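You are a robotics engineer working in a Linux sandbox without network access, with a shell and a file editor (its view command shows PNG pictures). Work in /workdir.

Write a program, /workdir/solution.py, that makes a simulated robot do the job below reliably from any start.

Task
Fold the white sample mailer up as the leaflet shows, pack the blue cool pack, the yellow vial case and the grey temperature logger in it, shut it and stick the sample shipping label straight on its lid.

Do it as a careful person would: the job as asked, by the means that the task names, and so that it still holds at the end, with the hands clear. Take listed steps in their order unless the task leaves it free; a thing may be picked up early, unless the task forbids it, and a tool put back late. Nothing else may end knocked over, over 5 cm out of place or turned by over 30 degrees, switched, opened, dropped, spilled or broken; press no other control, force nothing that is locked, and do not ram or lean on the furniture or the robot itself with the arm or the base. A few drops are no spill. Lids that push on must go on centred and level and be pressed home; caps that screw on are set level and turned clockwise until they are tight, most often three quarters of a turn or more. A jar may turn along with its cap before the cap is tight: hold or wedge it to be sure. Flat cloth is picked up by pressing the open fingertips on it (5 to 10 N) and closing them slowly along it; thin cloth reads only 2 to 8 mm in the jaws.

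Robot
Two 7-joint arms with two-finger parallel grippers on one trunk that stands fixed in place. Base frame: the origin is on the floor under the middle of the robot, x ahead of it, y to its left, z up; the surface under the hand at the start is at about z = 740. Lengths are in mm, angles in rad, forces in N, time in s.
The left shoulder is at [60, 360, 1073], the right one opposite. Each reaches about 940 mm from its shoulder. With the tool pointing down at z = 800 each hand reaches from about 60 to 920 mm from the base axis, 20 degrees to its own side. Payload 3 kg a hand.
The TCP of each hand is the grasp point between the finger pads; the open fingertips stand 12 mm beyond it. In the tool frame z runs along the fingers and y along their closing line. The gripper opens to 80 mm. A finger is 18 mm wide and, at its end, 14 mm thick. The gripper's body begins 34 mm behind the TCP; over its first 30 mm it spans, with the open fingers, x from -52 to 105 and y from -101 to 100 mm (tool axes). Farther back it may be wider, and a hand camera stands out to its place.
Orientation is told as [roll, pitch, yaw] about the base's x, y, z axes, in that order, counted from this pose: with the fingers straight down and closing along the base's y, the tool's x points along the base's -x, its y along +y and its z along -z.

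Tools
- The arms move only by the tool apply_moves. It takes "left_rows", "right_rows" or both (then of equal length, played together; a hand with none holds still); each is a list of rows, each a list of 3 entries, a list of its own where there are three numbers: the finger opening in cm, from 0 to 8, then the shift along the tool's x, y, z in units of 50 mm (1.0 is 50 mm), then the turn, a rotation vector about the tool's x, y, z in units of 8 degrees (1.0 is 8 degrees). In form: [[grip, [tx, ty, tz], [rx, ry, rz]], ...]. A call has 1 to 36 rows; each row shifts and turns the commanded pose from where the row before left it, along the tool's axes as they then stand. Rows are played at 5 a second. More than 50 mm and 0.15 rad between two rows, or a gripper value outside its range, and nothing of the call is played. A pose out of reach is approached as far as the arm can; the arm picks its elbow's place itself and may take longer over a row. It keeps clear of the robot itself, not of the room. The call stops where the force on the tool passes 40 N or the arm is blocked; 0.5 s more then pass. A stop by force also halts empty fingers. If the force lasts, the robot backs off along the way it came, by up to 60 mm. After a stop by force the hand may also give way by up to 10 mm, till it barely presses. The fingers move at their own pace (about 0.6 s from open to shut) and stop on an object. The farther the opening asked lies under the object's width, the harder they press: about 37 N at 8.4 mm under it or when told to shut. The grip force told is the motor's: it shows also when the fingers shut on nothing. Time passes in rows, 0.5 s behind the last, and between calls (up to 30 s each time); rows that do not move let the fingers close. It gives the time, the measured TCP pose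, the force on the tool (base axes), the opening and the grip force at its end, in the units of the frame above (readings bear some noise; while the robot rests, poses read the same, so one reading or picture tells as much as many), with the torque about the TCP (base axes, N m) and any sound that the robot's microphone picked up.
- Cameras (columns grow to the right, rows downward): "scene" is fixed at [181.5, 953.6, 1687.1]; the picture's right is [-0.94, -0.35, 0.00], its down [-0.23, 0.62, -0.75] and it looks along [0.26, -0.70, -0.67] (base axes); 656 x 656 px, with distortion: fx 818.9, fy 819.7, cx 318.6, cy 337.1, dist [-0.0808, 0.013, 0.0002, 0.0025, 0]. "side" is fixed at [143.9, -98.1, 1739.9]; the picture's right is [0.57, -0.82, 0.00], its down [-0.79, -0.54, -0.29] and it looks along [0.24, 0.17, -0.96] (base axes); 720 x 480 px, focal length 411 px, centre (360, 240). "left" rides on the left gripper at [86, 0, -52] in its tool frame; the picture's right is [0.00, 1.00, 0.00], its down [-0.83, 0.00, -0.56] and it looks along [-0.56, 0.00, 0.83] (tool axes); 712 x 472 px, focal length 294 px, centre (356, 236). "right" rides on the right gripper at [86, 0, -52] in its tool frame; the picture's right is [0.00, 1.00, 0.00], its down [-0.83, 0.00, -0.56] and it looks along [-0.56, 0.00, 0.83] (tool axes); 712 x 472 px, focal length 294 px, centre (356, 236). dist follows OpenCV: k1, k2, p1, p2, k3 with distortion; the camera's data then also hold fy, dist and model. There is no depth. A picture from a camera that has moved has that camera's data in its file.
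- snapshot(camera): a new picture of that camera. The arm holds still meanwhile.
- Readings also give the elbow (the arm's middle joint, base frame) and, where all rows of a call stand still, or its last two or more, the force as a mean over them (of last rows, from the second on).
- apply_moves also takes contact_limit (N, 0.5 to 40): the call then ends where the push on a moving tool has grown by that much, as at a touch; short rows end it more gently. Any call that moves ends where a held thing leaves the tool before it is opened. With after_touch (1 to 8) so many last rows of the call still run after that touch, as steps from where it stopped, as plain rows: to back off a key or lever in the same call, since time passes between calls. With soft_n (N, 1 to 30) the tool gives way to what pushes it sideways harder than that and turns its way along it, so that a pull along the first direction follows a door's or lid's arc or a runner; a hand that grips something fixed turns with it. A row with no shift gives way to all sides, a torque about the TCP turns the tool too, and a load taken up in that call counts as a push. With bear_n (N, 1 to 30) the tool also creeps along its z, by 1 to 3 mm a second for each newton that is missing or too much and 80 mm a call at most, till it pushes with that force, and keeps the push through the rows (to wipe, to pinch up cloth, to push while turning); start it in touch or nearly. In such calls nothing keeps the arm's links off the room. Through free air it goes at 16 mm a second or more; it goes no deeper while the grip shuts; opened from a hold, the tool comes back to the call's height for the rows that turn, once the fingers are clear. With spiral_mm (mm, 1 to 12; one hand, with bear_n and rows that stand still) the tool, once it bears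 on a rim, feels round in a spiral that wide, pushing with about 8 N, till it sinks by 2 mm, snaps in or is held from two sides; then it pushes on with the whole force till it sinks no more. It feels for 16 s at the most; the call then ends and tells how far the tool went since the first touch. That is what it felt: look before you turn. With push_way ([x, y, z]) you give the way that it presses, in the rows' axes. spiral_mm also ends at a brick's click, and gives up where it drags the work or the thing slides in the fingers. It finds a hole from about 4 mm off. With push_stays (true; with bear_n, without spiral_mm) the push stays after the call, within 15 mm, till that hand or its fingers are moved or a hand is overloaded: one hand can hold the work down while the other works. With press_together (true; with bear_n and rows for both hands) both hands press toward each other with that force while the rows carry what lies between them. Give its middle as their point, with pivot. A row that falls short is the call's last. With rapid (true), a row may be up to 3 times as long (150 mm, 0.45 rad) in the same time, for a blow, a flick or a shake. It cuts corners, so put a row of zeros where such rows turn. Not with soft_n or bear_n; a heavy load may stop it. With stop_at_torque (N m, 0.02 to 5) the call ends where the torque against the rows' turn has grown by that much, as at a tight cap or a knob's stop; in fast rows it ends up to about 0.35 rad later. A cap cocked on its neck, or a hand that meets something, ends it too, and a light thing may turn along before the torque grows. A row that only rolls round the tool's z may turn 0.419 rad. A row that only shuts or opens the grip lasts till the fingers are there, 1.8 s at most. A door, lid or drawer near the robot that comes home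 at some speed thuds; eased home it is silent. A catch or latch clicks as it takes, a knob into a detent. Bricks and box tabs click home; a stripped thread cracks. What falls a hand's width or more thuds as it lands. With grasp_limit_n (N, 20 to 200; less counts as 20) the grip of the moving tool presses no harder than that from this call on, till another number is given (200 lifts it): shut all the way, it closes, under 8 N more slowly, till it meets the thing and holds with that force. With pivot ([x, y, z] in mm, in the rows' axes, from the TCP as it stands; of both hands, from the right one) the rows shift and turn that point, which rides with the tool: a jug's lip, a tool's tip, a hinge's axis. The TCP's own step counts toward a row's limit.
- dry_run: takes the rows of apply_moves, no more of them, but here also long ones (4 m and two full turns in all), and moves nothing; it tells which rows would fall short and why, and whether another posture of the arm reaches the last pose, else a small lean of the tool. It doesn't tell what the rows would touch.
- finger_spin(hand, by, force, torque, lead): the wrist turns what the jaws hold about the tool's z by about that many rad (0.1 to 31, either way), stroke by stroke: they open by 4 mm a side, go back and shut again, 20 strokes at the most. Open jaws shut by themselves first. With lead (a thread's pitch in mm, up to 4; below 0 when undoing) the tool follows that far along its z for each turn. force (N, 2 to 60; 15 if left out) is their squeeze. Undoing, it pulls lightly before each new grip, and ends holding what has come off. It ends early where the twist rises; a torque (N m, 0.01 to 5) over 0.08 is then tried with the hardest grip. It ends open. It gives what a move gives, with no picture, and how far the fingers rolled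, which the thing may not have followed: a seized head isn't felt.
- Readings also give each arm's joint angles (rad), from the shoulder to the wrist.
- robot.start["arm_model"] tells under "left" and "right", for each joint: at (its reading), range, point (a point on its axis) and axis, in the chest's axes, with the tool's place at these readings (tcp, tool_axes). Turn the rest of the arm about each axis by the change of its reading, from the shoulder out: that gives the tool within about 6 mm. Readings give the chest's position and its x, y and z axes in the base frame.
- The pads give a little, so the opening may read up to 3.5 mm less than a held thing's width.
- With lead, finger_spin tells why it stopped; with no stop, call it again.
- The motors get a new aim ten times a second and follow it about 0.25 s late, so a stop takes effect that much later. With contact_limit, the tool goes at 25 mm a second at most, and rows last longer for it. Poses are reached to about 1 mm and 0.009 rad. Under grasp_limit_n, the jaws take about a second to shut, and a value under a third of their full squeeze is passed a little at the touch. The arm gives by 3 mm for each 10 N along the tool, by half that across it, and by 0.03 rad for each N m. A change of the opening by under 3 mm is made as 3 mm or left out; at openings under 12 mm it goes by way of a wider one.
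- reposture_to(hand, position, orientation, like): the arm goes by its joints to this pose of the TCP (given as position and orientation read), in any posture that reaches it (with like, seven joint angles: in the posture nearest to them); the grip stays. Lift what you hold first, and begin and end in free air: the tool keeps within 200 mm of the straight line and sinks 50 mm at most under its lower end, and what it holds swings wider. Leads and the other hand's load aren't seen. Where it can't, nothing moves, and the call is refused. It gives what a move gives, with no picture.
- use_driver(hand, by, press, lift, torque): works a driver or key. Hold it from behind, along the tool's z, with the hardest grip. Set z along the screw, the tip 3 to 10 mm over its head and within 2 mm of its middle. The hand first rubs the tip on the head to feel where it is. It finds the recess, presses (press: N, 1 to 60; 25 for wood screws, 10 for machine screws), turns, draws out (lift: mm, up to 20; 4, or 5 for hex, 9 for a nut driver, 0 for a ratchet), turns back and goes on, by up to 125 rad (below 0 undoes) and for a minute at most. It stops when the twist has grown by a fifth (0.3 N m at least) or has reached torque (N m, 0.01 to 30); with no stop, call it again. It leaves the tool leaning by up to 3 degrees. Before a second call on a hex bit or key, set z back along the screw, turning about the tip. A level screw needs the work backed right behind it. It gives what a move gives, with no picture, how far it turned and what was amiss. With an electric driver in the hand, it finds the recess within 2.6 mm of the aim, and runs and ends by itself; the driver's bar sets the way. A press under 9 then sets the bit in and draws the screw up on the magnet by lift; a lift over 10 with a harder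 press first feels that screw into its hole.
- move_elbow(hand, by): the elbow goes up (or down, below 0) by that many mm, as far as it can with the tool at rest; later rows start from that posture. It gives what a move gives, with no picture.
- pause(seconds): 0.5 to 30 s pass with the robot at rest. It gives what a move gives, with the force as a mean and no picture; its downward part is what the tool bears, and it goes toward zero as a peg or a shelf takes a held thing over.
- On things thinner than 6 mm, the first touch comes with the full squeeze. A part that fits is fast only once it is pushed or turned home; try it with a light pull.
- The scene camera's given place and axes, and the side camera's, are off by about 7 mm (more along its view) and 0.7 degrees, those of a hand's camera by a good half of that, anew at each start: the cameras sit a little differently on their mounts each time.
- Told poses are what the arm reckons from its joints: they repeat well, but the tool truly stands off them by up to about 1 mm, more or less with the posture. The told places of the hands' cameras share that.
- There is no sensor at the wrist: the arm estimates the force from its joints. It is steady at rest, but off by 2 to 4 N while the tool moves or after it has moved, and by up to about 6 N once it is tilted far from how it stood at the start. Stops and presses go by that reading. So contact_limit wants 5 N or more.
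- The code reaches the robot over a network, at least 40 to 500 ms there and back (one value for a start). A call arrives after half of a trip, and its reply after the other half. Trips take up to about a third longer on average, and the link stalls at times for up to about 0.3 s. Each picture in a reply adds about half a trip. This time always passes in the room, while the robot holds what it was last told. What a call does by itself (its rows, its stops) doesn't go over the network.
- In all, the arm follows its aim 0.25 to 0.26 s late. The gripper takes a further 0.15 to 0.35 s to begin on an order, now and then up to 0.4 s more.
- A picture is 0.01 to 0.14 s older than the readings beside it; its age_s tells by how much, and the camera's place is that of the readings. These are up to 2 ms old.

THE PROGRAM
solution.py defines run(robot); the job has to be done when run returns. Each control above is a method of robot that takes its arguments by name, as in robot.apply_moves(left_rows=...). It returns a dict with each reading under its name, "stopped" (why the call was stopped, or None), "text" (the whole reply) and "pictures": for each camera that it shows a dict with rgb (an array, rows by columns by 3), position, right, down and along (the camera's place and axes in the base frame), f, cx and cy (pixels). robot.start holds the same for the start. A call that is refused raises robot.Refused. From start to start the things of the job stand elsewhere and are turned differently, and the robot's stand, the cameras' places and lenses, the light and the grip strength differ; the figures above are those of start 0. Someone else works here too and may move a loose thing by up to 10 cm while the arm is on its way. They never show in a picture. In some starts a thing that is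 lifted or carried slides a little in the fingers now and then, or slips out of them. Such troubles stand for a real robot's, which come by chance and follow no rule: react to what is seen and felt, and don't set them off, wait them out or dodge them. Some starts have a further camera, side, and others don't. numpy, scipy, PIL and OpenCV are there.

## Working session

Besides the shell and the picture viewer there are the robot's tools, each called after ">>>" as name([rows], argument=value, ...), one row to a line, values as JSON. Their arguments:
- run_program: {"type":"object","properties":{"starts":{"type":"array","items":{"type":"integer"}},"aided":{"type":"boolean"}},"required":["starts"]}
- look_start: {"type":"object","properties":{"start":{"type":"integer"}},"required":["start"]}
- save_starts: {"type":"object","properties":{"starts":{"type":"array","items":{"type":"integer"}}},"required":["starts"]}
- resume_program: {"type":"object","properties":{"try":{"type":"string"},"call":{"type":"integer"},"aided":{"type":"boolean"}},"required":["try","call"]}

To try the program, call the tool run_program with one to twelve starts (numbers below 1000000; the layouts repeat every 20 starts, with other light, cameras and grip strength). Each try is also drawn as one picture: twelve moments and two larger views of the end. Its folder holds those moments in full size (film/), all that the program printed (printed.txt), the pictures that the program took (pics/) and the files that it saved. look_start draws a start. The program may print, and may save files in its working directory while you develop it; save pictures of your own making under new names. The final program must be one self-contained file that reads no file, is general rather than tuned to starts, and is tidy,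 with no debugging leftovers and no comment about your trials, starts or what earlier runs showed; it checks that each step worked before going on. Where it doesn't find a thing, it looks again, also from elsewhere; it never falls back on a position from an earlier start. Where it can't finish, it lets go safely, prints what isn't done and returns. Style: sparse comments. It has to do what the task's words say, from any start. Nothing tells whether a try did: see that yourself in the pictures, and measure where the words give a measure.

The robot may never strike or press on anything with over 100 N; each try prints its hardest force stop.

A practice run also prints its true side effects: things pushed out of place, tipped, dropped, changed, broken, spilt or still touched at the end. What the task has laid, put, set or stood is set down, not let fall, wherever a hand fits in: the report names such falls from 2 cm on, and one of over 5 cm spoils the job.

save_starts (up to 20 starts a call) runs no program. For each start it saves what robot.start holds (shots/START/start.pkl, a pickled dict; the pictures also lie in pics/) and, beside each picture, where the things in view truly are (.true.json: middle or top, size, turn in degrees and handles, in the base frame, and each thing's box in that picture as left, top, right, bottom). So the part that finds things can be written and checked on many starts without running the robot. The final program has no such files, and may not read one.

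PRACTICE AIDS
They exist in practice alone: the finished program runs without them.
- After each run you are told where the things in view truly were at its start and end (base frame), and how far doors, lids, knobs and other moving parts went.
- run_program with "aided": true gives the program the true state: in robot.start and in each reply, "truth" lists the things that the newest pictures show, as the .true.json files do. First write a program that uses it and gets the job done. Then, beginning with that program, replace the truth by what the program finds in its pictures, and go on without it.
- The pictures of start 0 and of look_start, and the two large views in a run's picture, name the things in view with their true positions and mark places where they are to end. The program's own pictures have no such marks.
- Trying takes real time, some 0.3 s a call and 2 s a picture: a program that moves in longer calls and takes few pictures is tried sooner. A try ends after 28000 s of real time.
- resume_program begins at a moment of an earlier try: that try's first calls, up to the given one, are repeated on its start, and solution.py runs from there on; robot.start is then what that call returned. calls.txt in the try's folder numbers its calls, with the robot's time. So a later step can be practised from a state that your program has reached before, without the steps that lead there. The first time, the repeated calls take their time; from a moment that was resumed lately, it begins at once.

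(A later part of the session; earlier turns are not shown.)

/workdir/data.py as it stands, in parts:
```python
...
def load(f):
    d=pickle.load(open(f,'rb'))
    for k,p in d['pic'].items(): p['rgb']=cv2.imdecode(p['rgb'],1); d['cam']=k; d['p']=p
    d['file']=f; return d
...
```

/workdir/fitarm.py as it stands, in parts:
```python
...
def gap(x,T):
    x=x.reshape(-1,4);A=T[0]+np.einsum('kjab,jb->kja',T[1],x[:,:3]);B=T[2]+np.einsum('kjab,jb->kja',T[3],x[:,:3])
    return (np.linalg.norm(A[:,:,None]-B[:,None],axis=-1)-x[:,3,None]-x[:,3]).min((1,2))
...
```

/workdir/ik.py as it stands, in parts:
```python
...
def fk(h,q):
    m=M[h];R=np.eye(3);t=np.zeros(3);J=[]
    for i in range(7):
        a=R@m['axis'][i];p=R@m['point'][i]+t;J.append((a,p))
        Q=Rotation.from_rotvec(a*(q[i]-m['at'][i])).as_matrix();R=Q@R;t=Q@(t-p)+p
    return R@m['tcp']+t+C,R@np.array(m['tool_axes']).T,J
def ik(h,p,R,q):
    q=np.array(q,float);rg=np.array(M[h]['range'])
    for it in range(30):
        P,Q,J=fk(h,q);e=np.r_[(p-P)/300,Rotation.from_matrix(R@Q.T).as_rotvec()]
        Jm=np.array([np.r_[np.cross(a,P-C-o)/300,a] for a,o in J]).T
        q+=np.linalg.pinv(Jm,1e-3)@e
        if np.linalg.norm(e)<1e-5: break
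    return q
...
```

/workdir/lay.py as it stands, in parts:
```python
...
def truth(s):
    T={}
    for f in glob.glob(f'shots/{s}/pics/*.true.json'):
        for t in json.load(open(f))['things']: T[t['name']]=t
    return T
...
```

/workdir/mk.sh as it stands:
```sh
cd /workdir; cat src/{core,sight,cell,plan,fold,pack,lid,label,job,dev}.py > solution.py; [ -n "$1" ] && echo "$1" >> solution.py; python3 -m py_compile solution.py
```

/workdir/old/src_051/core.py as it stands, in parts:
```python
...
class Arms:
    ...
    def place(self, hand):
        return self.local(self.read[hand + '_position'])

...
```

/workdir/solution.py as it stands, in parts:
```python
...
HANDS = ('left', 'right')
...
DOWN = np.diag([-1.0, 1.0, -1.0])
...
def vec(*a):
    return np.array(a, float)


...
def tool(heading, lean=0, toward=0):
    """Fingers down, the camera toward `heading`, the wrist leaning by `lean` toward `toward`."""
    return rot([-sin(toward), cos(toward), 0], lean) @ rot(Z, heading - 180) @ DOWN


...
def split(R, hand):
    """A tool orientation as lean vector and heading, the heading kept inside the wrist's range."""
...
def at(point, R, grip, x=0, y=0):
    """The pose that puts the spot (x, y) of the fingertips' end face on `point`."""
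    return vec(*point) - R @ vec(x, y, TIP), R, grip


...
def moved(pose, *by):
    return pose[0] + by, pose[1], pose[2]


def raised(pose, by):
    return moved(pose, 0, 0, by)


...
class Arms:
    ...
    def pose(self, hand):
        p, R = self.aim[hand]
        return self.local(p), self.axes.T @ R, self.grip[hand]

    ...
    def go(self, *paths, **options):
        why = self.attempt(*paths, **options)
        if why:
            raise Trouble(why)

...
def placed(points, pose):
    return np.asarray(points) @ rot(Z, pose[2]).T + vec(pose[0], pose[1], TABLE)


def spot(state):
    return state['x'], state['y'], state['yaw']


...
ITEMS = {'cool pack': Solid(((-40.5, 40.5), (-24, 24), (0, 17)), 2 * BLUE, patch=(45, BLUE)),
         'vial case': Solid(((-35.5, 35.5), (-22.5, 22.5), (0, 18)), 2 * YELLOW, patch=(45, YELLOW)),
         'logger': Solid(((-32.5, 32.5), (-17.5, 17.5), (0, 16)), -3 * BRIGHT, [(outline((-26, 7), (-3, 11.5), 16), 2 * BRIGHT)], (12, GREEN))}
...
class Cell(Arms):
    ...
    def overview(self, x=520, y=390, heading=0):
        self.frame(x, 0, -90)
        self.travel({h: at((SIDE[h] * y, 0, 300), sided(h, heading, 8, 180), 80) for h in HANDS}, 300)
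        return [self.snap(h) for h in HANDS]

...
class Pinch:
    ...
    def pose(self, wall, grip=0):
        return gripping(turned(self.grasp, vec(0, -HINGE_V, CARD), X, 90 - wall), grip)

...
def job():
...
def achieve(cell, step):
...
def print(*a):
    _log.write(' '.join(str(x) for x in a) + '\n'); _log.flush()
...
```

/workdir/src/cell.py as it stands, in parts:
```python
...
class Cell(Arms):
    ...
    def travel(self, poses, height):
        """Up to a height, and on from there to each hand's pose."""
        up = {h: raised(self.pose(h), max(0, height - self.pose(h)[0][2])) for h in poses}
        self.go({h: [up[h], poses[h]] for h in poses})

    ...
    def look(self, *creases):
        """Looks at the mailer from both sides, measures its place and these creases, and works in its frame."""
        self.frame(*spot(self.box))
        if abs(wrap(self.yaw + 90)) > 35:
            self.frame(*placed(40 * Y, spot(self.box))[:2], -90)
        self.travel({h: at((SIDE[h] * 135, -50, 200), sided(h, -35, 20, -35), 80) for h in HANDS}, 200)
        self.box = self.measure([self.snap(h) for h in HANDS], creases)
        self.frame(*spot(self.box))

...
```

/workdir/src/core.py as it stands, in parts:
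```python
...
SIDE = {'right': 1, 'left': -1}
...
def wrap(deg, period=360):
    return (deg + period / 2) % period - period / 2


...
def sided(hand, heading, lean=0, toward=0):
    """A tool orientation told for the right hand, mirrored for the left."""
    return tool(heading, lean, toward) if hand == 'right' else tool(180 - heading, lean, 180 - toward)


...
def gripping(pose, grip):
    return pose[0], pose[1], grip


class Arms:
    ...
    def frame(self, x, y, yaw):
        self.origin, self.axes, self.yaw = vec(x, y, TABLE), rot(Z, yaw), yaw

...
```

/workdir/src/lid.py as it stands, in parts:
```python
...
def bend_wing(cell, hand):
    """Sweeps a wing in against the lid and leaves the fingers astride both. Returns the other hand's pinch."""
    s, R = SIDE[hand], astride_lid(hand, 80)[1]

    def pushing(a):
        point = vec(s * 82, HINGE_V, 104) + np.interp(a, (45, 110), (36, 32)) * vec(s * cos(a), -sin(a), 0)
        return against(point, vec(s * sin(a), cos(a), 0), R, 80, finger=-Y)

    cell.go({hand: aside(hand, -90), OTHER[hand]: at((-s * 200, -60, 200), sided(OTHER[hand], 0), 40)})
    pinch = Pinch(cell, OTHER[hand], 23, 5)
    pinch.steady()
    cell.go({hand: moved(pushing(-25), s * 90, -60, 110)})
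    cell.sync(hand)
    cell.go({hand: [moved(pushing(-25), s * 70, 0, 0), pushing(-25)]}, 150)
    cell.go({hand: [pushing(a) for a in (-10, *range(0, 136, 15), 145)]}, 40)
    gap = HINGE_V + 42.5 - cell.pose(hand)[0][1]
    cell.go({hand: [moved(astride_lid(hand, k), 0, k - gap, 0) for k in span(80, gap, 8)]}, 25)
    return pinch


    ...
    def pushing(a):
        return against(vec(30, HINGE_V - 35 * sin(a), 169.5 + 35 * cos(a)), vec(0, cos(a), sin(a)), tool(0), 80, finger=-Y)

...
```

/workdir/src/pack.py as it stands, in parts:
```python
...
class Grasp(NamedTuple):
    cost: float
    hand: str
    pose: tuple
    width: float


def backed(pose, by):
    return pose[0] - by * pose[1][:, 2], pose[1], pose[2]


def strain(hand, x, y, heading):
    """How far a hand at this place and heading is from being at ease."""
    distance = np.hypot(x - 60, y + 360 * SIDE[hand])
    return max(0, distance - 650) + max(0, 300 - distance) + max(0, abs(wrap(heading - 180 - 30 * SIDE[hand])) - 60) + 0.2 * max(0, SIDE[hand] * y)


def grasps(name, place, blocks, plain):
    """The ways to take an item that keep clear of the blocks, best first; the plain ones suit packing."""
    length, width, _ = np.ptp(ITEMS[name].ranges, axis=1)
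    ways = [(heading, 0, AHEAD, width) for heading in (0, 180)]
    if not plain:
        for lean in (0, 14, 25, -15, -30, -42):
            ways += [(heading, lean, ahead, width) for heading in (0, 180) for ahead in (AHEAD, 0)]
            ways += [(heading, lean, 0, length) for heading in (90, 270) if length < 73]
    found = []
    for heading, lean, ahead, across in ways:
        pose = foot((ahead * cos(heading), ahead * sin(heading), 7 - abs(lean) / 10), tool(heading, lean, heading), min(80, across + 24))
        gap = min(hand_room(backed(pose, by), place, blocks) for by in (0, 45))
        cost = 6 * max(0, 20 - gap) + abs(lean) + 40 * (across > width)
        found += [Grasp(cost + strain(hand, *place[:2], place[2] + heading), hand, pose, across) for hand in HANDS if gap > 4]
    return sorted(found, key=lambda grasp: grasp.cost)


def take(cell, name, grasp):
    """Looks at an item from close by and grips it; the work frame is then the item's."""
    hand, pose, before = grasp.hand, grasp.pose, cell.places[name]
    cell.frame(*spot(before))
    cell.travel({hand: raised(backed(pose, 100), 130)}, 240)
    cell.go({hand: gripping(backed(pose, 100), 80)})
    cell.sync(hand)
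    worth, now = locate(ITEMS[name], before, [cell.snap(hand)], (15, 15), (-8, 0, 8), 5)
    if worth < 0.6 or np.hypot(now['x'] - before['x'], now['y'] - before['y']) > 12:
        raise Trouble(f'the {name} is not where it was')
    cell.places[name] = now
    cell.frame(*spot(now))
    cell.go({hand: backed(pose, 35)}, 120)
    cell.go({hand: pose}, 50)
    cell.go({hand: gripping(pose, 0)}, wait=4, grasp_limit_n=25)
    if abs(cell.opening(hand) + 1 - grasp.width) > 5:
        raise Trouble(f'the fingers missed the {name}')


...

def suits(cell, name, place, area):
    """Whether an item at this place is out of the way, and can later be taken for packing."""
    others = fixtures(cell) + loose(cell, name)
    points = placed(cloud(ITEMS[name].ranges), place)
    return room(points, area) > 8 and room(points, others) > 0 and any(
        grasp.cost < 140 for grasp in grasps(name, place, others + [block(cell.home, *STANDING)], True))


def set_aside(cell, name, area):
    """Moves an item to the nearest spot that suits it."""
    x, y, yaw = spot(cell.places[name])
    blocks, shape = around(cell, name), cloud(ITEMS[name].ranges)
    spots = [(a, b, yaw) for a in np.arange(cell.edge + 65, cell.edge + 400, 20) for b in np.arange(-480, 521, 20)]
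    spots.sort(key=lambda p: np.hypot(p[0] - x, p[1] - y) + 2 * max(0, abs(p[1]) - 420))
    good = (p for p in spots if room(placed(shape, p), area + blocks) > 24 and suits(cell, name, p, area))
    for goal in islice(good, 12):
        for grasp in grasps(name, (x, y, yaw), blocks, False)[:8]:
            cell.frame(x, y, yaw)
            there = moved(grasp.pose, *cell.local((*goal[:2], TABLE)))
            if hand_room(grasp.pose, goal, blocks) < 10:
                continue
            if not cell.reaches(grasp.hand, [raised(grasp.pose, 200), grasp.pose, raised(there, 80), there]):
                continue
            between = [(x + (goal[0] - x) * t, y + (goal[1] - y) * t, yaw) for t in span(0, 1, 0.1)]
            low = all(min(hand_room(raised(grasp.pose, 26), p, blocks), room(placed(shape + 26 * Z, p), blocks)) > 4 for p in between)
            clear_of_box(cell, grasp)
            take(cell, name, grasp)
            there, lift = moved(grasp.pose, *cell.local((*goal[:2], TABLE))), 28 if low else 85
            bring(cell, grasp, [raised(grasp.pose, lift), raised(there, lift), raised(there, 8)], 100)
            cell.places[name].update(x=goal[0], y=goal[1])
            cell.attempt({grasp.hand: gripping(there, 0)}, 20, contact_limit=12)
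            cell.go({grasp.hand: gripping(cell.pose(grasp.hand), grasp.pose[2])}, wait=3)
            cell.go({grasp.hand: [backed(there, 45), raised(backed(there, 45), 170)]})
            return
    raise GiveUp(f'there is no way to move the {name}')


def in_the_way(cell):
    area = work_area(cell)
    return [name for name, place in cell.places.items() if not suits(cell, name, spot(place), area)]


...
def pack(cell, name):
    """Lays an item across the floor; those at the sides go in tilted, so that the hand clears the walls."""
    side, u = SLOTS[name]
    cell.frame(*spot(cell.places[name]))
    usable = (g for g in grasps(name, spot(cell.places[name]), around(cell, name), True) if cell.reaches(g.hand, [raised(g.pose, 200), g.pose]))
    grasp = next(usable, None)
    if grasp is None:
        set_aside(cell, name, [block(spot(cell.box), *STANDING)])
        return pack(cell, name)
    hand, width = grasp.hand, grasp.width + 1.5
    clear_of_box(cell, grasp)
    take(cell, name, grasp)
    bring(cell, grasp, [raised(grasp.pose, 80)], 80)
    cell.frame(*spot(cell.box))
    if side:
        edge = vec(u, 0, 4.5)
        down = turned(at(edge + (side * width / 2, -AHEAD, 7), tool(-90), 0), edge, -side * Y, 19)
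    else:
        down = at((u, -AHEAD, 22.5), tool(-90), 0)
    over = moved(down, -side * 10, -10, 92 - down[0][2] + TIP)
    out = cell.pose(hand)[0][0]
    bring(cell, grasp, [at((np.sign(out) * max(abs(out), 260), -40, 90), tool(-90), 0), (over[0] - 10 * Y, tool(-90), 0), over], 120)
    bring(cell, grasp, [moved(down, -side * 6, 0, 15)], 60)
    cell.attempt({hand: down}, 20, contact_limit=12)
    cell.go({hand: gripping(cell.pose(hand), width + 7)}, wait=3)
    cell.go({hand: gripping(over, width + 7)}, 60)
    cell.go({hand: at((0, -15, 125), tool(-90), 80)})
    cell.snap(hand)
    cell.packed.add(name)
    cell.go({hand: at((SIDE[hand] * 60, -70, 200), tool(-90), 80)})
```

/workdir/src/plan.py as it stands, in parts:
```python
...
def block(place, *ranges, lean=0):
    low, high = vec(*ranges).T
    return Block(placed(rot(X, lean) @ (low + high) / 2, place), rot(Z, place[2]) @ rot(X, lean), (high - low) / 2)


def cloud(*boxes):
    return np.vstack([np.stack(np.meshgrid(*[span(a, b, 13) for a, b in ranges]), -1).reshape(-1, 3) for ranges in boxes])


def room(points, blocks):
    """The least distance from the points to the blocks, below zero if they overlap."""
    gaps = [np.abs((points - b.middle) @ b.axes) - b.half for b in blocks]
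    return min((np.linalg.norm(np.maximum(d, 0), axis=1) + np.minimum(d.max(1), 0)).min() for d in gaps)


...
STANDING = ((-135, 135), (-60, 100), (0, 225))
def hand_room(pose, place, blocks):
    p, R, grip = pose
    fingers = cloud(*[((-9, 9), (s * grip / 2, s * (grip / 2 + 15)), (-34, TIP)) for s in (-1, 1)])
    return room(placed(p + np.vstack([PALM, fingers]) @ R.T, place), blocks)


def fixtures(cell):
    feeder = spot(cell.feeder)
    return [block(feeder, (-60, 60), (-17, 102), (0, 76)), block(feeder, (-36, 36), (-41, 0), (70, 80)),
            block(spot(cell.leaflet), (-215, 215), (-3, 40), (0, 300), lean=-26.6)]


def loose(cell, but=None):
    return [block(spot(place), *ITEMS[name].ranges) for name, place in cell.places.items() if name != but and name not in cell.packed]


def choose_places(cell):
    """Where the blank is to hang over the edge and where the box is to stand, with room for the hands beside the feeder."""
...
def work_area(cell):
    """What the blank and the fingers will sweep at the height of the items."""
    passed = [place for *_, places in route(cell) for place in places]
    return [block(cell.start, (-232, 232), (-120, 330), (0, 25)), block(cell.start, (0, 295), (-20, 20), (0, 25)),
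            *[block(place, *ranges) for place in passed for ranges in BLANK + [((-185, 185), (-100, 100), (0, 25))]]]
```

```bash
cd /workdir; python3 - <<'E'
s=open('src/pack.py').read()
s=s.replace('''def suits(cell, name, place, area):
    """Whether an item at this place is out of the way, and can later be taken for packing."""
    others = fixtures(cell) + loose(cell, name)
    points = placed(cloud(ITEMS[name].ranges), place)
    return room(points, area) > 8 and room(points, others) > 0 and any(
        grasp.cost < 140 for grasp in grasps(name, place, others + [block(cell.home, *STANDING)], True))
''','''def suits(cell, name, place, area, margin):
    """Whether an item at this place is out of the way, and can later be taken for packing."""
    others = fixtures(cell) + loose(cell, name) + [block(cell.home, *STANDING)]
    return room(placed(cloud(ITEMS[name].ranges), place), area) > margin and any(
        grasp.gap > margin and grasp.cost < 150 for grasp in grasps(name, place, others, True))
''')
s=s.replace("    cost: float\n","    cost: float\n    gap: float\n").replace("place[2] + heading), hand, pose, across)","place[2] + heading), gap, hand, pose, across)")
s=s.replace("room(placed(shape, p), area + blocks) > 24 and suits(cell, name, p, area))","room(placed(shape, p), blocks) > 24 and suits(cell, name, p, area, 20))")
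s=s.replace("if not suits(cell, name, spot(place), area)]","if not suits(cell, name, spot(place), area, 7)]")
s=s.replace('''    bring(cell, grasp, [raised(grasp.pose, 80)], 80)
''','''    bring(cell, grasp, [raised(grasp.pose, 86)], 80)
''')
s=s.replace('''    out = cell.pose(hand)[0][0]
    bring(cell, grasp, [at((np.sign(out) * max(abs(out), 260), -40, 90), tool(-90), 0), (over[0] - 10 * Y, tool(-90), 0), over], 120)
''','''    (u, v, z), R, _ = cell.pose(hand)
    wide = np.sign(u) * max(abs(u), 265) if v > -40 else u
    bring(cell, grasp, [(vec(wide, v, z), R, 0), (vec(wide, -35, z), tool(-90), 0), (over[0] - 10 * Y, tool(-90), 0), over], 120)
''')
open('src/pack.py','w').write(s)
s=open('src/plan.py').read()
s=s.replace("(-232, 232), (-120, 330)","(-232, 232), (-120, 300)")
open('src/plan.py','w').write(s)
s=open('src/lid.py').read()
s=s.replace("moved(pushing(-25), s * 90, -60, 110)","moved(pushing(-25), s * 45, 0, 130)").replace("moved(pushing(-25), s * 70, 0, 0)","moved(pushing(-25), s * 40, 0, 0)")
open('src/lid.py','w').write(s)
E
bash mk.sh; cat > fake.py <<'E'
import sys,time
import fitarm as FA
from lay import truth
exec(open('solution.py').read().split('# ---- development only')[0])
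np.set_printoptions(precision=0,suppress=True,linewidth=200)
XA=np.load('arm.npy'); AM=FA.M
class Fake:
    def __init__(s):
        s.q={h:np.array(AM[h]['at']) for h in HANDS};s.p={h:FA.fk(h,s.q[h])[:2] for h in HANDS};s.g={h:80 for h in HANDS};s.start=s.state();s.said={}
    def state(s):
        d=dict(stopped=None,text='',clock=0,heard='click')
        for h in HANDS:
            d[h+'_position']=s.p[h][0];d[h+'_orientation']=Rotation.from_matrix(s.p[h][1]@DOWN.T).as_euler('xyz');d[h+'_opening']=max(3,s.g[h])
        return d
    def frames(s,h):
        P,Q,J=FA.fk(h,s.q[h]);w=J[4][1]+FA.C;a5,a6,a7=J[4][0],J[5][0],J[6][0]
        return [(P,Q),(w,np.array([np.cross(a6,a7),a6,a7]).T),(w,np.array([np.cross(a6,a5),a6,a5]).T)]
    def apply_moves(s,**kw):
        rows={h:kw[h+'_rows'] for h in HANDS if h+'_rows' in kw};G=999;Jm=(9,0,0);W=999;E=0;n=len(next(iter(rows.values())))
        for k in range(n):
            for h,r in rows.items():
                g,t,w=r[k];p,R=s.p[h];s.p[h]=p+R@np.array(t)*50,R@Rotation.from_rotvec(np.array(w)*np.radians(8)).as_matrix();s.g[h]=g*10
                assert np.linalg.norm(t)<=1.001 and np.linalg.norm(w)*np.radians(8)<=0.1501,('row too long',t,w)
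                if k%3 and k<n-1: continue
                q=s.q[h].copy();q[2]+=0.3*(AM[h]['at'][2]-q[2]);q=s.q[h]=FA.ik(h,*s.p[h],q);rg=np.array(AM[h]['range']);m=np.minimum(q-rg[:,0],rg[:,1]-q)
                Jm=min(Jm,(round(m.min(),2),h,int(m.argmin())+1));F=s.frames(h);W=min(W,F[1][0][0],F[0][0][0]-210*F[0][1][0,2]);E=max(E,np.linalg.norm(F[0][0]-s.p[h][0]))
            if not(k%3 and k<n-1): G=min(G,FA.gap(XA,FA.pack([(s.frames('left'),s.frames('right'))]))[0])
        f=sys._getframe(1)
        while f.f_code.co_name in('go','attempt','bear','ease','travel','bring','hold_down'): f=f.f_back
        if G<LIM or Jm[0]<0.05 or W<150 or E>2: print(f'  {f.f_code.co_name}:{f.f_lineno}',f'gap {G:.0f}'*int(G<LIM),f'{Jm[1][0]} j{Jm[2]} {Jm[0]}'*int(Jm[0]<0.05),f'wrist x {W:.0f}'*int(W<150),f'err {E:.0f}'*int(E>2),end=';')
        return s.state()
    def pause(s,**k): return s.state()
    dry_run=pause
LIM=15
edges=[300,450,350,450,400,300,400,250,400,400,300,350,250,350,300,400,400,300,400,350]
IN={'cool pack':'blue cool pack','vial case':'yellow vial case','logger':'grey temperature logger'}
tp=lambda t: dict(x=t['centre'][0],y=t['centre'][1],yaw=t['yaw'])
NOM={'front':80,'back':75,'lid':5,'tuck':50,'ear':80,'wall':30,'top':90,'inner':90,'wing':95}
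class Cl(Cell):
    def snap(s,h): pass
    def measure(s,v,creases):
        b=dict(s.box)
        for n in creases: b[n]=NOM[n.split()[-1]]
        if creases==('front','back'): b['back']=35
        if creases==('lid',): b['lid']=90
        if creases==('front',) and s.box['back']: b.update(zip(('x','y','yaw'),s.home))
        return b
locate=lambda sh,st,*a:(1,st)
_take=take
def take(c,n,g):
    try: _take(c,n,g)
    except Trouble: pass
def bring(c,g,path,v): c.go({g.hand:path},v)
for s in eval(sys.argv[1]):
    T=truth(s); c=Cl(Fake()); c.edge=edges[s]; c.box.update(tp(T['white sample mailer'])); c.feeder=tp(T['sample shipping label']); c.leaflet=dict(x=c.edge+(476 if s==16 else 450),y=0,yaw=-90)
    c.places={n:tp(T[t]) for n,t in IN.items()}; choose_places(c); print('\n--',s,c.home,end=''); c.overview()
    for st in list(job())[eval(sys.argv[2])]: achieve(c,st)
E
time (python3 fake.py "range(10)" "slice(0,1)" > v/f1.txt & python3 fake.py "range(10,20)" "slice(0,1)" > v/f2.txt; wait); cat v/f1.txt v/f2.txt
```

```text
-- 0 (465, 110, -90)  slide_blank:723  l j4 0.04  ;  look:592  l j4 -0.16  ;
-- 1 (532, -15, -90)
-- 2 (515, 45, -90)  look:592  l j4 0.04  ;
-- 3 (532, 60, -90)
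-- 4 (530, 180, -90)
-- 5 (465, 60, -90)  set_aside:1045  l j4 0.03  ;  look:592  r j4 -0.02  ;  slide_blank:713  r j4 -0.01  ;  look:592  l j4 -0.12  ;
-- 6 (530, 5, -90)
-- 7 (415, 75, -90)  take:982  l j4 0.04  ;  take:983  l j4 -0.07  ;  take:990  l j4 -0.07  ;  take:991  l j4 -0.03  ;  take:992  l j4 0.01  ;  set_aside:1041  l j4 -0.06  ;  set_aside:1043  l j4 -0.02  ;  set_aside:1044  l j4 -0.02  ;  set_aside:1045  l j4 -0.11  ;  take:982  l j4 -0.01  ;  slide_blank:720  l j7 -0.01  ;  look:592  l j4 -0.28  ;
-- 8 (530, 20, -90)
-- 9 (530, 50, -90)
-- 10 (465, 110, -90)  look:592  l j4 -0.16  ;
-- 11 (515, 20, -90)
-- 12 (415, 130, -90)  look:592  l j4 -0.02  ;  slide_blank:713  r j4 0.02  ;  look:592  l j4 -0.33  ;
-- 13 (515, 60, -90)  look:592  l j4 0.03  ;
-- 14 (465, 45, -90)  look:592  r j4 0.03  ;  slide_blank:713  r j4 0.04  ;  look:592  l j4 -0.1  ;
-- 15 (530, 70, -90)
-- 16 (530, -20, -90)  take:982    err 22;  take:983    err 14;  take:990    err 6;  take:991    err 9;  take:992    err 9;  set_aside:1041  l j7 -202.31 wrist x -322 err 1182;  set_aside:1043  l j4 -262.53 wrist x -201 err 1427;  set_aside:1044  l j4 -255.29 wrist x 142 err 957;  set_aside:1045  l j4 -320.96  err 866;  look:592  l j4 -321.28  ;  slide_blank:713  l j4 -302.99  ;  slide_blank:716  l j4 -302.68  ;  slide_blank:717  l j4 -264.95  ;  slide_blank:718  l j4 -264.91  ;  slide_blank:720  l j4 -265.53  ;  slide_blank:720  l j4 -265.5  ;  slide_blank:722  l j4 -265.38  ;  slide_blank:723  l j4 -265.41  ;  look:592  l j4 -265.53  ;  look:592  l j4 -265.53  ;  slide_blank:713  l j4 -265.46  ;  slide_blank:716  l j4 -264.53  ;  slide_blank:717  l j4 -264.48  ;  slide_blank:718  l j4 -264.48  ;  slide_blank:720  l j4 -265.36  ;  slide_blank:720  l j4 -265.53  ;  slide_blank:722  l j4 -265.56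  ;  slide_blank:723  l j4 -265.58  ;  look:592  l j4 -265.84  ;
-- 17 (465, 100, -90)  look:592  l j4 -0.15  ;
-- 18 (530, 120, -90)
-- 19 (515, 0, -90)  look:592  r j4 -0.04  ;  slide_blank:713  r j4 -0.0  ;
real	0m14.859s
user	0m28.955s
sys	0m0.144s
```

```bash
cd /workdir; python3 - <<'E'
s=open('src/pack.py').read()
a=s.index('def strain'); b=s.index('def grasps')
s=s[:a]+'''def strain(hand, pose, place):
    """How far an arm is from being at ease in a pose that is told in a thing's frame."""
    x, y, _ = placed(backed(pose, 210)[0], place)
    distance, heading = np.hypot(x - 60, y + 360 * SIDE[hand]), place[2] + split(pose[1], hand)[3]
    return (max(0, distance - 700) + 4 * max(0, distance - 775, 335 - distance)
            + max(0, abs(wrap(heading - 180 - 30 * SIDE[hand])) - 60) + 0.2 * max(0, SIDE[hand] * y))


'''+s[b:]
s=s.replace("strain(hand, *place[:2], place[2] + heading)","strain(hand, pose, place)")
s=s.replace("if hand_room(grasp.pose, goal, blocks) < 10:","if hand_room(grasp.pose, goal, blocks) < 10 or strain(grasp.hand, grasp.pose, goal) > 150:")
s=s.replace("[raised(grasp.pose, 200), grasp.pose, raised(there, 80), there]","[*descent(grasp.pose), raised(there, 80), there]").replace("[raised(g.pose, 200), g.pose]","descent(g.pose)")
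s=s.replace('''def take(cell''','''def descent(pose):
    return [raised(backed(pose, 100), 120), backed(pose, 100), pose]


def take(cell''')
s=s.replace("cell.travel({hand: raised(backed(pose, 100), 130)}, 240)\n    cell.go({hand: gripping(backed(pose, 100), 80)})","cell.travel({hand: descent(pose)[0]}, 240)\n    cell.go({hand: gripping(descent(pose)[1], 80)})")
open('src/pack.py','w').write(s)
s=open('src/cell.py').read()
s=s.replace('''        self.frame(*spot(self.box))
        if abs(wrap(self.yaw + 90)) > 35:
            self.frame(*placed(40 * Y, spot(self.box))[:2], -90)
        self.travel({h: at((SIDE[h] * 135, -50, 200), sided(h, -35, 20, -35), 80) for h in HANDS}, 200)
''','''        x, y, yaw = spot(self.box)
        self.frame(max(x, 425), y, yaw if abs(wrap(yaw + 90)) < 12 else -90)
        self.travel({h: at((SIDE[h] * 135, -20, 200), sided(h, -20, 20, -20), 80) for h in HANDS}, 200)
''')
open('src/cell.py','w').write(s)
s=open('fake.py').read()
s=s.replace("    dry_run=pause\n",'''    def dry_run(s,**kw):
        (k,rows),=kw.items();h=k[:-5];p,R=s.p[h];q=s.q[h].copy();rg=np.array(AM[h]['range']);assert len(rows)<=36
        for g,t,w in rows:
            p,R=p+R@np.array(t)*50,R@Rotation.from_rotvec(np.array(w)*np.radians(8)).as_matrix();q[2]+=0.3*(AM[h]['at'][2]-q[2]);q=FA.ik(h,p,R,q)
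            if np.minimum(q-rg[:,0],rg[:,1]-q).min()<0 or np.linalg.norm(FA.fk(h,q)[0]-p)>2: print(' (dry no)',end=''); return dict(text='short by')
        return dict(text='')
''').replace("    for st in list(job())[eval(sys.argv[2])]: achieve(c,st)","    try:\n        for st in list(job())[eval(sys.argv[2])]: achieve(c,st)\n    except GiveUp as e: print('GIVEUP',e)")
open('fake.py','w').write(s)
E
bash mk.sh; time (python3 fake.py "range(10)" "slice(0,99)" > v/f1.txt & python3 fake.py "range(10,20)" "slice(0,99)" > v/f2.txt; wait); cat v/f1.txt v/f2.txt | sed 's/  */ /g' | cut -c1-900
```

```text
-- 0 (465, 110, -90) slide_blank:722 l j4 0.04 ; fold_front:787 l j4 -0.25 wrist x 91 ; fold_front:789 l j6 -0.22 wrist x 135 ; fold_front:791 l j4 -0.27 wrist x 133 ; look:591 l j4 -0.29 wrist x 133 ; lift_back:798 l j5 -0.28 ; __init__:752 l j4 -0.09 ; __init__:754 l j6 -0.24 ; __init__:755 l j6 -0.22 ; lift_back:807 l j6 -0.95 ; lift_back:809 l j6 -0.88 ; lift_back:813 l j6 -0.22 ; release:767 l j5 -0.02 ; release:768 l j5 -0.03 ; release:769 l j5 -0.01 ; look:591 l j3 -6.11 ; fold_back:825 l j5 -88.94 ; fold_back:827 l j4 -228.04 wrist x -167 err 642; fold_back:828 l j1 -475.43 wrist x -231 err 897; fold_back:830 l j1 -475.77 ; fold_back:831 l j1 -464.74 ; look:591 l j1 -424.06 ; carry:837 l j1 -424.07 ; look:591 l j1 -424.34 ; fold_ears:858 l j1 -424.29 ; fold_ears:862 l j1 -424.31 ; fold_ears:863 l j1 -424.37 ; fold_ears:865 l j1 -424.39 ; fold_ears:867 l j1 -424.12 ; fold_ears:868

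-- 1 (532, -15, -90) roll_side:925 gap 13 ; peel_label:1212 r j6 -0.23 ; peel_label:1214 r j6 -0.22 ; peel_label:1215 r j6 -0.17 ; peel_label:1216 r j6 -0.25 ; stick_label:1228 r j6 -0.57 ; stick_label:1230 r j6 -0.56 ; stick_label:1231 r j6 -0.47 ; stick_label:1235 r j6 -0.47 ; stick_label:1236 r j6 -0.5 ; stick_label:1237 r j7 -1.28 ; stick_label:1243 r j5 -2.08 ; stick_label:1244 r j5 -2.48 ; stick_label:1245 r j5 -2.67 ; stick_label:1243 r j5 -2.83 ; stick_label:1244 r j5 -3.01 ; stick_label:1245 r j5 -3.09 ; stick_label:1243 r j5 -3.16 ; stick_label:1244 r j5 -3.22 ; stick_label:1245 r j5 -3.25 ; stick_label:1243 r j5 -3.27 ; stick_label:1244 r j5 -3.3 ; stick_label:1245 r j5 -3.31 ; stick_label:1243 gap 8 r j5 -3.32 ; stick_label:1244 gap 8 r j5 -3.33 ; stick_label:1245 gap 7 r j5 -3.33 ; stick_label:1243 gap 7 r j5 -3.33 ; stick_label:1244 gap 7 r j5 -3.34 ; stick_label:1245 gap 7
-- 2 (515, 45, -90) fold_front:787 l j6 -0.07 ; fold_front:789 l j6 -0.67 ; fold_front:791 l j6 -1.35 ; look:591 l j6 -1.84 ; lift_back:798 l j6 -2.09 ; __init__:752 l j6 -2.04 ; __init__:754 l j6 -1.7 ; __init__:755 l j6 -1.46 ; lift_back:807 l j6 -1.85 ; lift_back:809 l j6 -1.83 ; lift_back:813 l j6 -1.76 ; release:767 l j6 -1.46 ; release:768 l j6 -1.46 ; release:769 l j6 -1.73 ; look:591 l j6 -1.97 ; fold_back:825 l j6 -2.06 ; fold_back:827 l j7 -2.7 ; fold_back:828 l j7 -3.38 ; fold_back:830 l j7 -3.38 ; fold_back:831 l j7 -3.2 ; look:591 l j6 -2.08 ; carry:837 l j6 -2.17 ; look:591 l j6 -2.17 ; fold_ears:858 l j6 -2.03 ; fold_ears:862 l j6 -1.97 ; fold_ears:863 l j6 -1.51 ; fold_ears:865 l j6 -1.63 ; fold_ears:867 l j6 -1.84 ; fold_ears:868 l j6 -1.68 ; fold_ears:870 l j6 -1.87 ; fold_ears:871 l j6 -2.04 ; look:591 l j6 -2.04 ; __init__:752 l j6 -1.82 ; __init__:754 l j6 -1.61 ; __

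-- 3 (532, 60, -90) roll_side:925 gap 13 ; peel_label:1212 r j7 -0.94 ; peel_label:1214 r j7 -0.92 ; peel_label:1215 r j7 -0.87 ; peel_label:1216 r j7 -0.82 ; stick_label:1228 gap 2 r j7 -1.52 ; stick_label:1230 gap 7 r j7 -1.72 ; stick_label:1231 r j7 -1.71 ; stick_label:1235 r j7 -1.59 ; stick_label:1236 r j7 -1.58 ; stick_label:1237 r j7 -3.74 ; stick_label:1243 r j7 -3.58 ; stick_label:1244 r j5 -3.39 ; stick_label:1245 r j5 -3.37 ; stick_label:1243 r j5 -3.36 ; stick_label:1244 r j5 -3.36 ; stick_label:1245 r j5 -3.35 ; stick_label:1243 r j5 -3.34 ; stick_label:1244 r j5 -3.34 ; stick_label:1245 r j5 -3.34 ; stick_label:1243 r j5 -3.34 ; stick_label:1244 r j5 -3.33 ; stick_label:1245 r j5 -3.33 ; stick_label:1243 r j5 -3.33 ; stick_label:1244 r j5 -3.33 ; stick_label:1245 r j5 -3.33 ; stick_label:1243 r j5 -3.33 ; stick_label:1244 r j5 -3.33 ; stick_label:1245 r j5 -3.33 ; stick_lab
-- 4 (530, 180, -90) fold_front:787 l j6 -0.93 wrist x 144 ; fold_front:789 l j6 -0.85 ; fold_front:791 l j6 -0.61 ; look:591 l j6 -0.41 ; fold_ears:863 gap 15 ; roll_side:925 gap 13 ; stick_label:1228 gap -1 ; stick_label:1230 gap 6 ;
-- 5 (465, 60, -90) set_aside:1050 l j4 0.02 ; fold_front:787 l j4 -0.13 wrist x 108 ; fold_front:789 l j6 -0.12 wrist x 135 ; fold_front:791 l j6 -0.15 wrist x 133 ; look:591 l j5 -4.76 wrist x 133 ; lift_back:798 l j5 -4.6 ; __init__:752 l j5 -3.8 ; __init__:754 l j5 -3.62 ; __init__:755 l j5 -3.6 ; lift_back:807 l j5 -3.55 ; lift_back:809 l j5 -3.0 ; lift_back:813 l j5 -2.98 ; release:767 l j5 -2.92 ; release:768 l j5 -2.91 ; release:769 l j5 -2.86 ; look:591 l j5 -3.04 ; fold_back:825 l j5 -3.24 ; fold_back:827 l j5 -3.22 ; fold_back:828 l j4 -2.7 ; fold_back:830 l j5 -2.25 ; fold_back:831 l j5 -3.36 ; look:591 l j5 -3.39 ; carry:837 l j5 -3.52 ; look:591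 l j5 -3.51 ; fold_ears:858 l j5 -3.49 ; fold_ears:862 l j5 -3.46 ; fold_ears:863 l j5 -3.16 ; fold_ears:865 l j5 -3.36 ; fold_ears:867 l j5 -3.53 ; fold_ears:868 l j5 -3.5 ; fold_ears:870 l j5 -3.35 ; fold_ears:871 l j5 -3.45 ; look

-- 6 (530, 5, -90) roll_side:925 gap 13 ; peel_label:1212 r j6 -0.44 ; peel_label:1214 r j6 -0.43 ; peel_label:1215 r j6 -0.4 ; peel_label:1216 r j6 -0.46 ; stick_label:1228 r j6 -0.54 ; stick_label:1230 r j6 -0.54 ; stick_label:1231 r j6 -0.45 ; stick_label:1235 r j6 -0.45 ; stick_label:1236 r j6 -0.48 ; stick_label:1237 r j7 -0.49 ; stick_label:1243 r j6 -0.42 ; stick_label:1244 r j6 -0.42 ; stick_label:1245 r j6 -0.42 ; stick_label:1243 r j6 -0.42 ; stick_label:1244 r j6 -0.42 ; stick_label:1245 gap 15 r j6 -0.42 ; stick_label:1243 gap 2 r j6 -0.37 ; stick_label:1244 gap 2 r j6 -0.36 ; stick_label:1245 gap 2 r j6 -0.37 ; stick_label:1243 gap 2 r j6 -0.37 ; stick_label:1244 gap 2 r j6 -0.36 ; stick_label:1245 gap 1 r j6 -0.37 ; stick_label:1243 gap -6 r j6 -0.32 ; stick_label:1244 gap -6 r j6 -0.31 ; stick_label:1245 gap -6 r j6 -0.32 ; stick_label:1243 gap -6 r j6 -0.32 ; stick_label:
-- 7 (415, 75, -90) slide_blank:719 l j7 -0.01 ; fold_front:786 l j4 -0.02 ; fold_front:787 l j4 -0.26 wrist x 58 ; fold_front:789 l j6 -0.06 wrist x 85 ; fold_front:791 l j4 -0.14 wrist x 83 ; look:591 l j4 -0.06 wrist x 83 ; lift_back:798 l j5 -0.19 ; __init__:752 l j1 -21.62 wrist x 138 ; __init__:754 l j2 -66.91 wrist x -201 err 931; __init__:755 l j2 -66.9 ; lift_back:807 l j2 -81.17 ; lift_back:809 l j2 -110.7 ; lift_back:813 l j5 -112.62 wrist x 85 err 435; release:767 l j5 -98.43 ; release:768 l j5 -104.48 ; release:769 l j5 -151.92 err 3; look:591 l j7 -195.09 wrist x 137 ; fold_back:825 l j7 -202.1 ; fold_back:827 l j7 -202.39 ; fold_back:828 l j7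 -202.31 ; fold_back:830 l j7 -202.16 ; fold_back:831 l j7 -202.24 ; look:591 l j7 -202.24 ; carry:837 l j7 -200.61 ; look:591 l j7 -200.61 ; fold_ears:858 l j7 -200.62 ; fold_ears:862 l j7 -200.52 ; fold_ears:863 l j7 -200.53 ; fold_e

-- 8 (530, 20, -90) roll_side:925 gap 13 ; peel_label:1212 r j7 -1.13 ; peel_label:1214 r j7 -1.1 ; peel_label:1215 r j7 -1.03 ; peel_label:1216 r j7 -0.96 ; stick_label:1228 gap -1 r j7 -1.46 ; stick_label:1230 gap 6 r j7 -1.66 ; stick_label:1231 r j7 -1.65 ; stick_label:1235 r j7 -1.53 ; stick_label:1236 r j7 -1.52 ; stick_label:1237 r j7 -3.81 ; stick_label:1243 r j7 -3.65 ; stick_label:1244 r j5 -3.39 ; stick_label:1245 r j5 -3.37 ; stick_label:1243 r j5 -3.37 ; stick_label:1244 r j5 -3.36 ; stick_label:1245 r j5 -3.35 ; stick_label:1243 r j5 -3.35 ; stick_label:1244 r j5 -3.34 ; stick_label:1245 r j5 -3.34 ; stick_label:1243 r j5 -3.34 ; stick_label:1244 r j5 -3.34 ; stick_label:1245 r j5 -3.33 ; stick_label:1243 r j5 -3.33 ; stick_label:1244 r j5 -3.33 ; stick_label:1245 r j5 -3.33 ; stick_label:1243 r j5 -3.33 ; stick_label:1244 r j5 -3.33 ; stick_label:1245 r j5 -3.33 ; stick_lab
-- 9 (530, 50, -90) roll_side:925 gap 13 ; stick_label:1228 gap 2 ; stick_label:1230 gap 7 ;
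-- 10 (465, 110, -90) fold_front:787 l j4 -0.25 wrist x 91 ; fold_front:789 l j6 -0.22 wrist x 135 ; fold_front:791 l j4 -0.27 wrist x 133 ; look:591 l j4 -0.29 wrist x 133 ; lift_back:798 l j5 -0.28 ; __init__:752 l j4 -0.09 ; __init__:754 l j6 -0.24 ; __init__:755 l j6 -0.22 ; lift_back:807 l j6 -0.95 ; lift_back:809 l j6 -0.88 ; lift_back:813 l j6 -0.22 ; release:767 l j5 -0.02 ; release:768 l j5 -0.03 ; release:769 l j5 -0.01 ; look:591 l j3 -6.13 ; fold_back:825 l j1 -110.03 ; fold_back:827 l j1 -109.75 ; fold_back:828 l j1 -109.55 ; fold_back:830 l j1 -109.97 ; fold_back:831 l j1 -110.53 ; look:591 l j1 -110.51 ; carry:837 l j1 -110.65 ; look:591 l j1 -110.63 ; fold_ears:858 l j1 -110.48 ; fold_ears:862 l j1 -110.43 ; fold_ears:863 l j1 -110.14 ; fold_ears:865 l j1 -109.92 ; fold_ears:867 l j1 -109.96 ; fold_ears:868 l j1 -109.95 ; fold_ears:870 l j1 -109.94 ; fold_ears:871 l j1 -1

-- 11 (515, 20, -90) look:591 l j4 0.02 ; roll_side:925 gap 13 ; stick_label:1228 gap -3 ; stick_label:1230 gap 5 ;
-- 12 (415, 130, -90) fold_front:786 l j4 -0.05 ; fold_front:787 l j4 -0.41 wrist x 58 ; fold_front:789 l j6 -0.24 wrist x 85 ; fold_front:791 l j4 -0.39 wrist x 83 ; look:591 l j4 -0.29 wrist x 83 ; lift_back:798 l j5 -0.18 ; __init__:752 l j4 -0.31 ; __init__:754 l j6 -0.34 ; __init__:755 l j6 -0.34 ; lift_back:807 l j6 -0.83 ; lift_back:809 l j6 -0.77 ; lift_back:813 l j6 -0.19 ; release:767 l j6 -0.2 ; release:768 l j6 -0.21 ; release:769 l j4 -0.21 ; look:591 l j4 -0.11 ; fold_back:825 l j7 -0.98 ; fold_back:827 l j7 -1.43 ; fold_back:828 l j7 -1.33 ; fold_back:830 l j7 -1.17 ; fold_back:831 l j7 -1.11 ; look:591 l j7 -0.98 ; carry:837 l j5 -0.27 ; __init__:752 wrist x 129 ; __init__:754 wrist x 144 ; look:591 l j5 -0.27 ; fold_ears:858 l j5 -0.28 ; fold_ears:862 l j6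 -0.24 ; fold_ears:863 l j6 -0.06 ; fold_ears:867 l j4 -0.1 ; fold_ears:870 l j4 -0.02 ; fold_ears:871 l j4 0.0 ; loo
-- 13 (515, 60, -90) fold_front:787 l j6 -0.01 ; fold_front:789 l j6 -0.36 ; fold_front:791 l j6 -0.81 ; look:591 l j6 -1.08 ; lift_back:798 l j6 -1.27 ; __init__:752 l j6 -1.37 ; __init__:754 l j6 -1.39 ; __init__:755 l j6 -1.46 ; lift_back:807 l j6 -1.96 ; lift_back:809 l j6 -1.94 ; lift_back:813 l j6 -1.86 ; release:767 l j6 -1.47 ; release:768 l j6 -1.47 ; release:769 l j6 -1.75 ; look:591 l j6 -1.99 ; fold_back:825 l j6 -2.07 ; fold_back:827 l j7 -2.68 ; fold_back:828 l j7 -3.38 ; fold_back:830 l j7 -3.37 ; fold_back:831 l j7 -3.19 ; look:591 l j6 -2.08 ; carry:837 l j6 -2.17 ; look:591 l j6 -2.17 ; fold_ears:858 l j6 -2.03 ; fold_ears:862 l j6 -1.97 ; fold_ears:863 l j6 -1.51 ; fold_ears:865 l j6 -1.64 ; fold_ears:867 l j6 -1.85 ; fold_ears:868 l j6 -1.69 ; fold_ears:870 l j6 -1.88 ; fold_ears:871 l j6 -2.04 ; look:591 l j6 -2.05 ; __init__:752 l j6 -1.84 ; __init__:754 l j6 -1.63 

-- 14 (465, 45, -90) fold_front:787 l j4 -0.08 wrist x 108 ; fold_front:789 l j6 -0.11 wrist x 135 ; fold_front:791 l j6 -0.19 wrist x 133 ; look:591 l j6 -0.12 wrist x 133 ; lift_back:798 l j6 -0.19 ; __init__:752 l j6 -0.08 ; __init__:754 l j6 -0.06 ; __init__:755 l j6 -0.06 ; lift_back:807 l j6 0.02 ; look:591 l j4 0.0 ; fold_ears:867 l j7 -0.16 ; fold_ears:868 l j7 -0.3 ; fold_ears:870 l j7 -0.72 ; fold_ears:871 l j7 -0.88 ; look:591 l j7 -0.89 ; __init__:752 l j7 -2.34 ; __init__:754 l j7 -2.09 ; __init__:755 l j7 -1.97 ; steady:763 l j7 -1.95 ; release:767 l j7 -2.24 ; release:768 l j7 -2.19 ; release:769 l j7 -2.1 ; look:591 l j7 -1.82 ; __init__:752 l j7 -2.51 ; __init__:754 l j7 -3.26 ; __init__:755 l j7 -3.25 ; crease_side:884 l j7 -3.1 ; crease_side:886 l j7 -4.3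 ; release:767 l j7 -4.33 ; release:768 l j7 -4.27 ; release:769 l j7 -4.09 ; look:591 l j7 -3.55 ; hold_ears:892 l 

-- 15 (530, 70, -90) roll_side:925 gap 13 ; stick_label:1228 gap 1 ; stick_label:1230 gap 7 ;
-- 16 (530, -20, -90) release:767 r j6 -0.14 ; release:768 r j6 -0.06 ; look:591 r j6 -0.12 ; __init__:752 r j7 -0.44 ; __init__:754 r j7 -0.57 ; __init__:755 r j7 -0.61 ; steady:763 r j7 -0.69 ; roll_side:922 gap 0 ; roll_side:925 gap -2 ; roll_side:925 gap -1 ; roll_side:925 gap 5 ; roll_side:925 gap 10 ; roll_side:925 gap 10 ; roll_side:925 gap 11 ; roll_side:925 gap 11 ; roll_side:929 gap 10 ; release:767 r j7 -0.77 ; release:768 r j7 -0.8 ; release:769 r j7 -0.83 ; look:591 r j7 -0.88 ; clear_of_box:1011 r j7 -0.64 ; look:591 r j7 -0.64 ; clear_of_box:1011 r j7 -0.64 ; look:591 r j7 -0.64 ; (dry no) (dry no) (dry no) (dry no) (dry no) (dry no) (dry no) (dry no) (dry no) (dry no) (dry no) (dry no) (dry no) (dry no) (dry no) (dry no) (dry no) (dry no) (dry no) (dry no) (dry no) (dry no) (dry no) (dry no) (dry no) (dry no) (dry no) (dry no) (dry no) (dry no) (dry no) (dry no) (dry no) 

-- 17 (465, 100, -90) fold_front:787 l j4 -0.23 wrist x 96 ; fold_front:789 l j6 -0.2 wrist x 135 ; fold_front:791 l j4 -0.24 wrist x 133 ; look:591 l j4 -0.25 wrist x 133 ; lift_back:798 l j5 -0.28 ; __init__:752 l j4 -0.1 ; __init__:754 l j6 -0.27 ; __init__:755 l j6 -0.25 ; lift_back:807 l j6 -0.96 ; lift_back:809 l j6 -0.89 ; lift_back:813 l j6 -0.22 ; look:591 l j7 -9.81 ; fold_back:825 l j7 -10.19 ; fold_back:827 l j7 -11.94 ; fold_back:828 l j7 -12.59 ; fold_back:830 l j7 -12.58 ; fold_back:831 l j7 -12.51 ; look:591 l j7 -10.84 ; carry:837 l j7 -9.95 ; look:591 l j7 -10.02 ; fold_ears:858 l j7 -9.89 ; fold_ears:862 l j7 -9.33 ; fold_ears:863 l j7 -10.79 ; fold_ears:865 l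 j7 -10.79 ; fold_ears:867 l j7 -10.49 ; fold_ears:868 l j7 -9.5 ; fold_ears:870 l j7 -9.6 ; fold_ears:871 l j7 -9.54 ; look:591 l j7 -9.88 ; __init__:752 l j7 -9.87 ; __init__:754 l j7 -9.62 ; __init__:755 l j7 -

-- 18 (530, 120, -90) fold_front:787 l j6 -0.22 ; fold_front:789 l j6 -0.4 ; fold_front:791 l j6 -0.86 ; look:591 l j6 -1.12 ; lift_back:798 l j6 -1.45 ; __init__:752 l j6 -1.6 ; __init__:754 l j6 -1.61 ; __init__:755 l j6 -1.58 ; lift_back:807 l j5 -11.18 err 10; lift_back:809 l j5 -12.22 ; lift_back:813 l j5 -12.91 ; release:767 l j5 -12.96 ; release:768 l j5 -13.04 ; release:769 l j5 -13.05 ; look:591 l j5 -13.06 ; fold_back:825 l j5 -12.99 ; fold_back:827 l j4 -40.07 ; fold_back:828 l j3 -183.4 err 768; fold_back:830 l j4 -103.28 ; fold_back:831 l j4 -103.24 ; look:591 l j4 -102.78 ; carry:837 l j4 -102.63 ; look:591 l j4 -102.63 ; fold_ears:858 l j4 -102.83 ; __init__:752 r j6 -0.01 ; __init__:754 r j7 0.0 ; __init__:755 r j7 -0.04 ; steady:763 r j7 -0.21 ; fold_ears:862 l j4 -103.82 ; fold_ears:863 gap -6 l j4 -103.68 ; fold_ears:865 gap -2 l j4 -102.91 ; fold_ears:867 l j4 -102.67

-- 19 (515, 0, -90) __init__:752 l j1 -1.57 ; __init__:754 l j7 -22.43 ; __init__:755 l j7 -25.2 ; lift_back:807 l j7 -25.65 ; lift_back:809 l j7 -25.55 ; lift_back:813 l j7 -25.45 ; release:767 l j7 -25.47 ; release:768 l j7 -25.5 ; release:769 l j7 -25.48 ; look:591 l j7 -25.36 ; fold_back:825 l j7 -25.22 ; fold_back:827 l j7 -24.43 ; fold_back:828 l j7 -23.3 ; fold_back:830 l j7 -22.95 ; fold_back:831 l j7 -24.07 ; look:591 l j7 -25.04 ; carry:837 l j7 -25.68 ; look:591 l j7 -25.72 ; fold_ears:858 l j7 -25.9 ; fold_ears:862 l j7 -26.1 ; fold_ears:863 l j7 -26.05 ; fold_ears:865 l j7 -24.41 ; fold_ears:867 l j7 -25.61 ; fold_ears:868 l j7 -25.69 ; fold_ears:870 l j7 -25.7 ;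 fold_ears:871 l j7 -25.99 ; look:591 l j7 -26.0 ; __init__:752 l j7 -25.61 ; __init__:754 l j7 -25.72 ; __init__:755 l j7 -25.71 ; steady:763 l j7 -25.71 ; release:767 l j7 -25.7 ; release:768 l j7 -25.7 ; release:7
real	0m49.526s
user	1m37.096s
sys	0m0.148s
```

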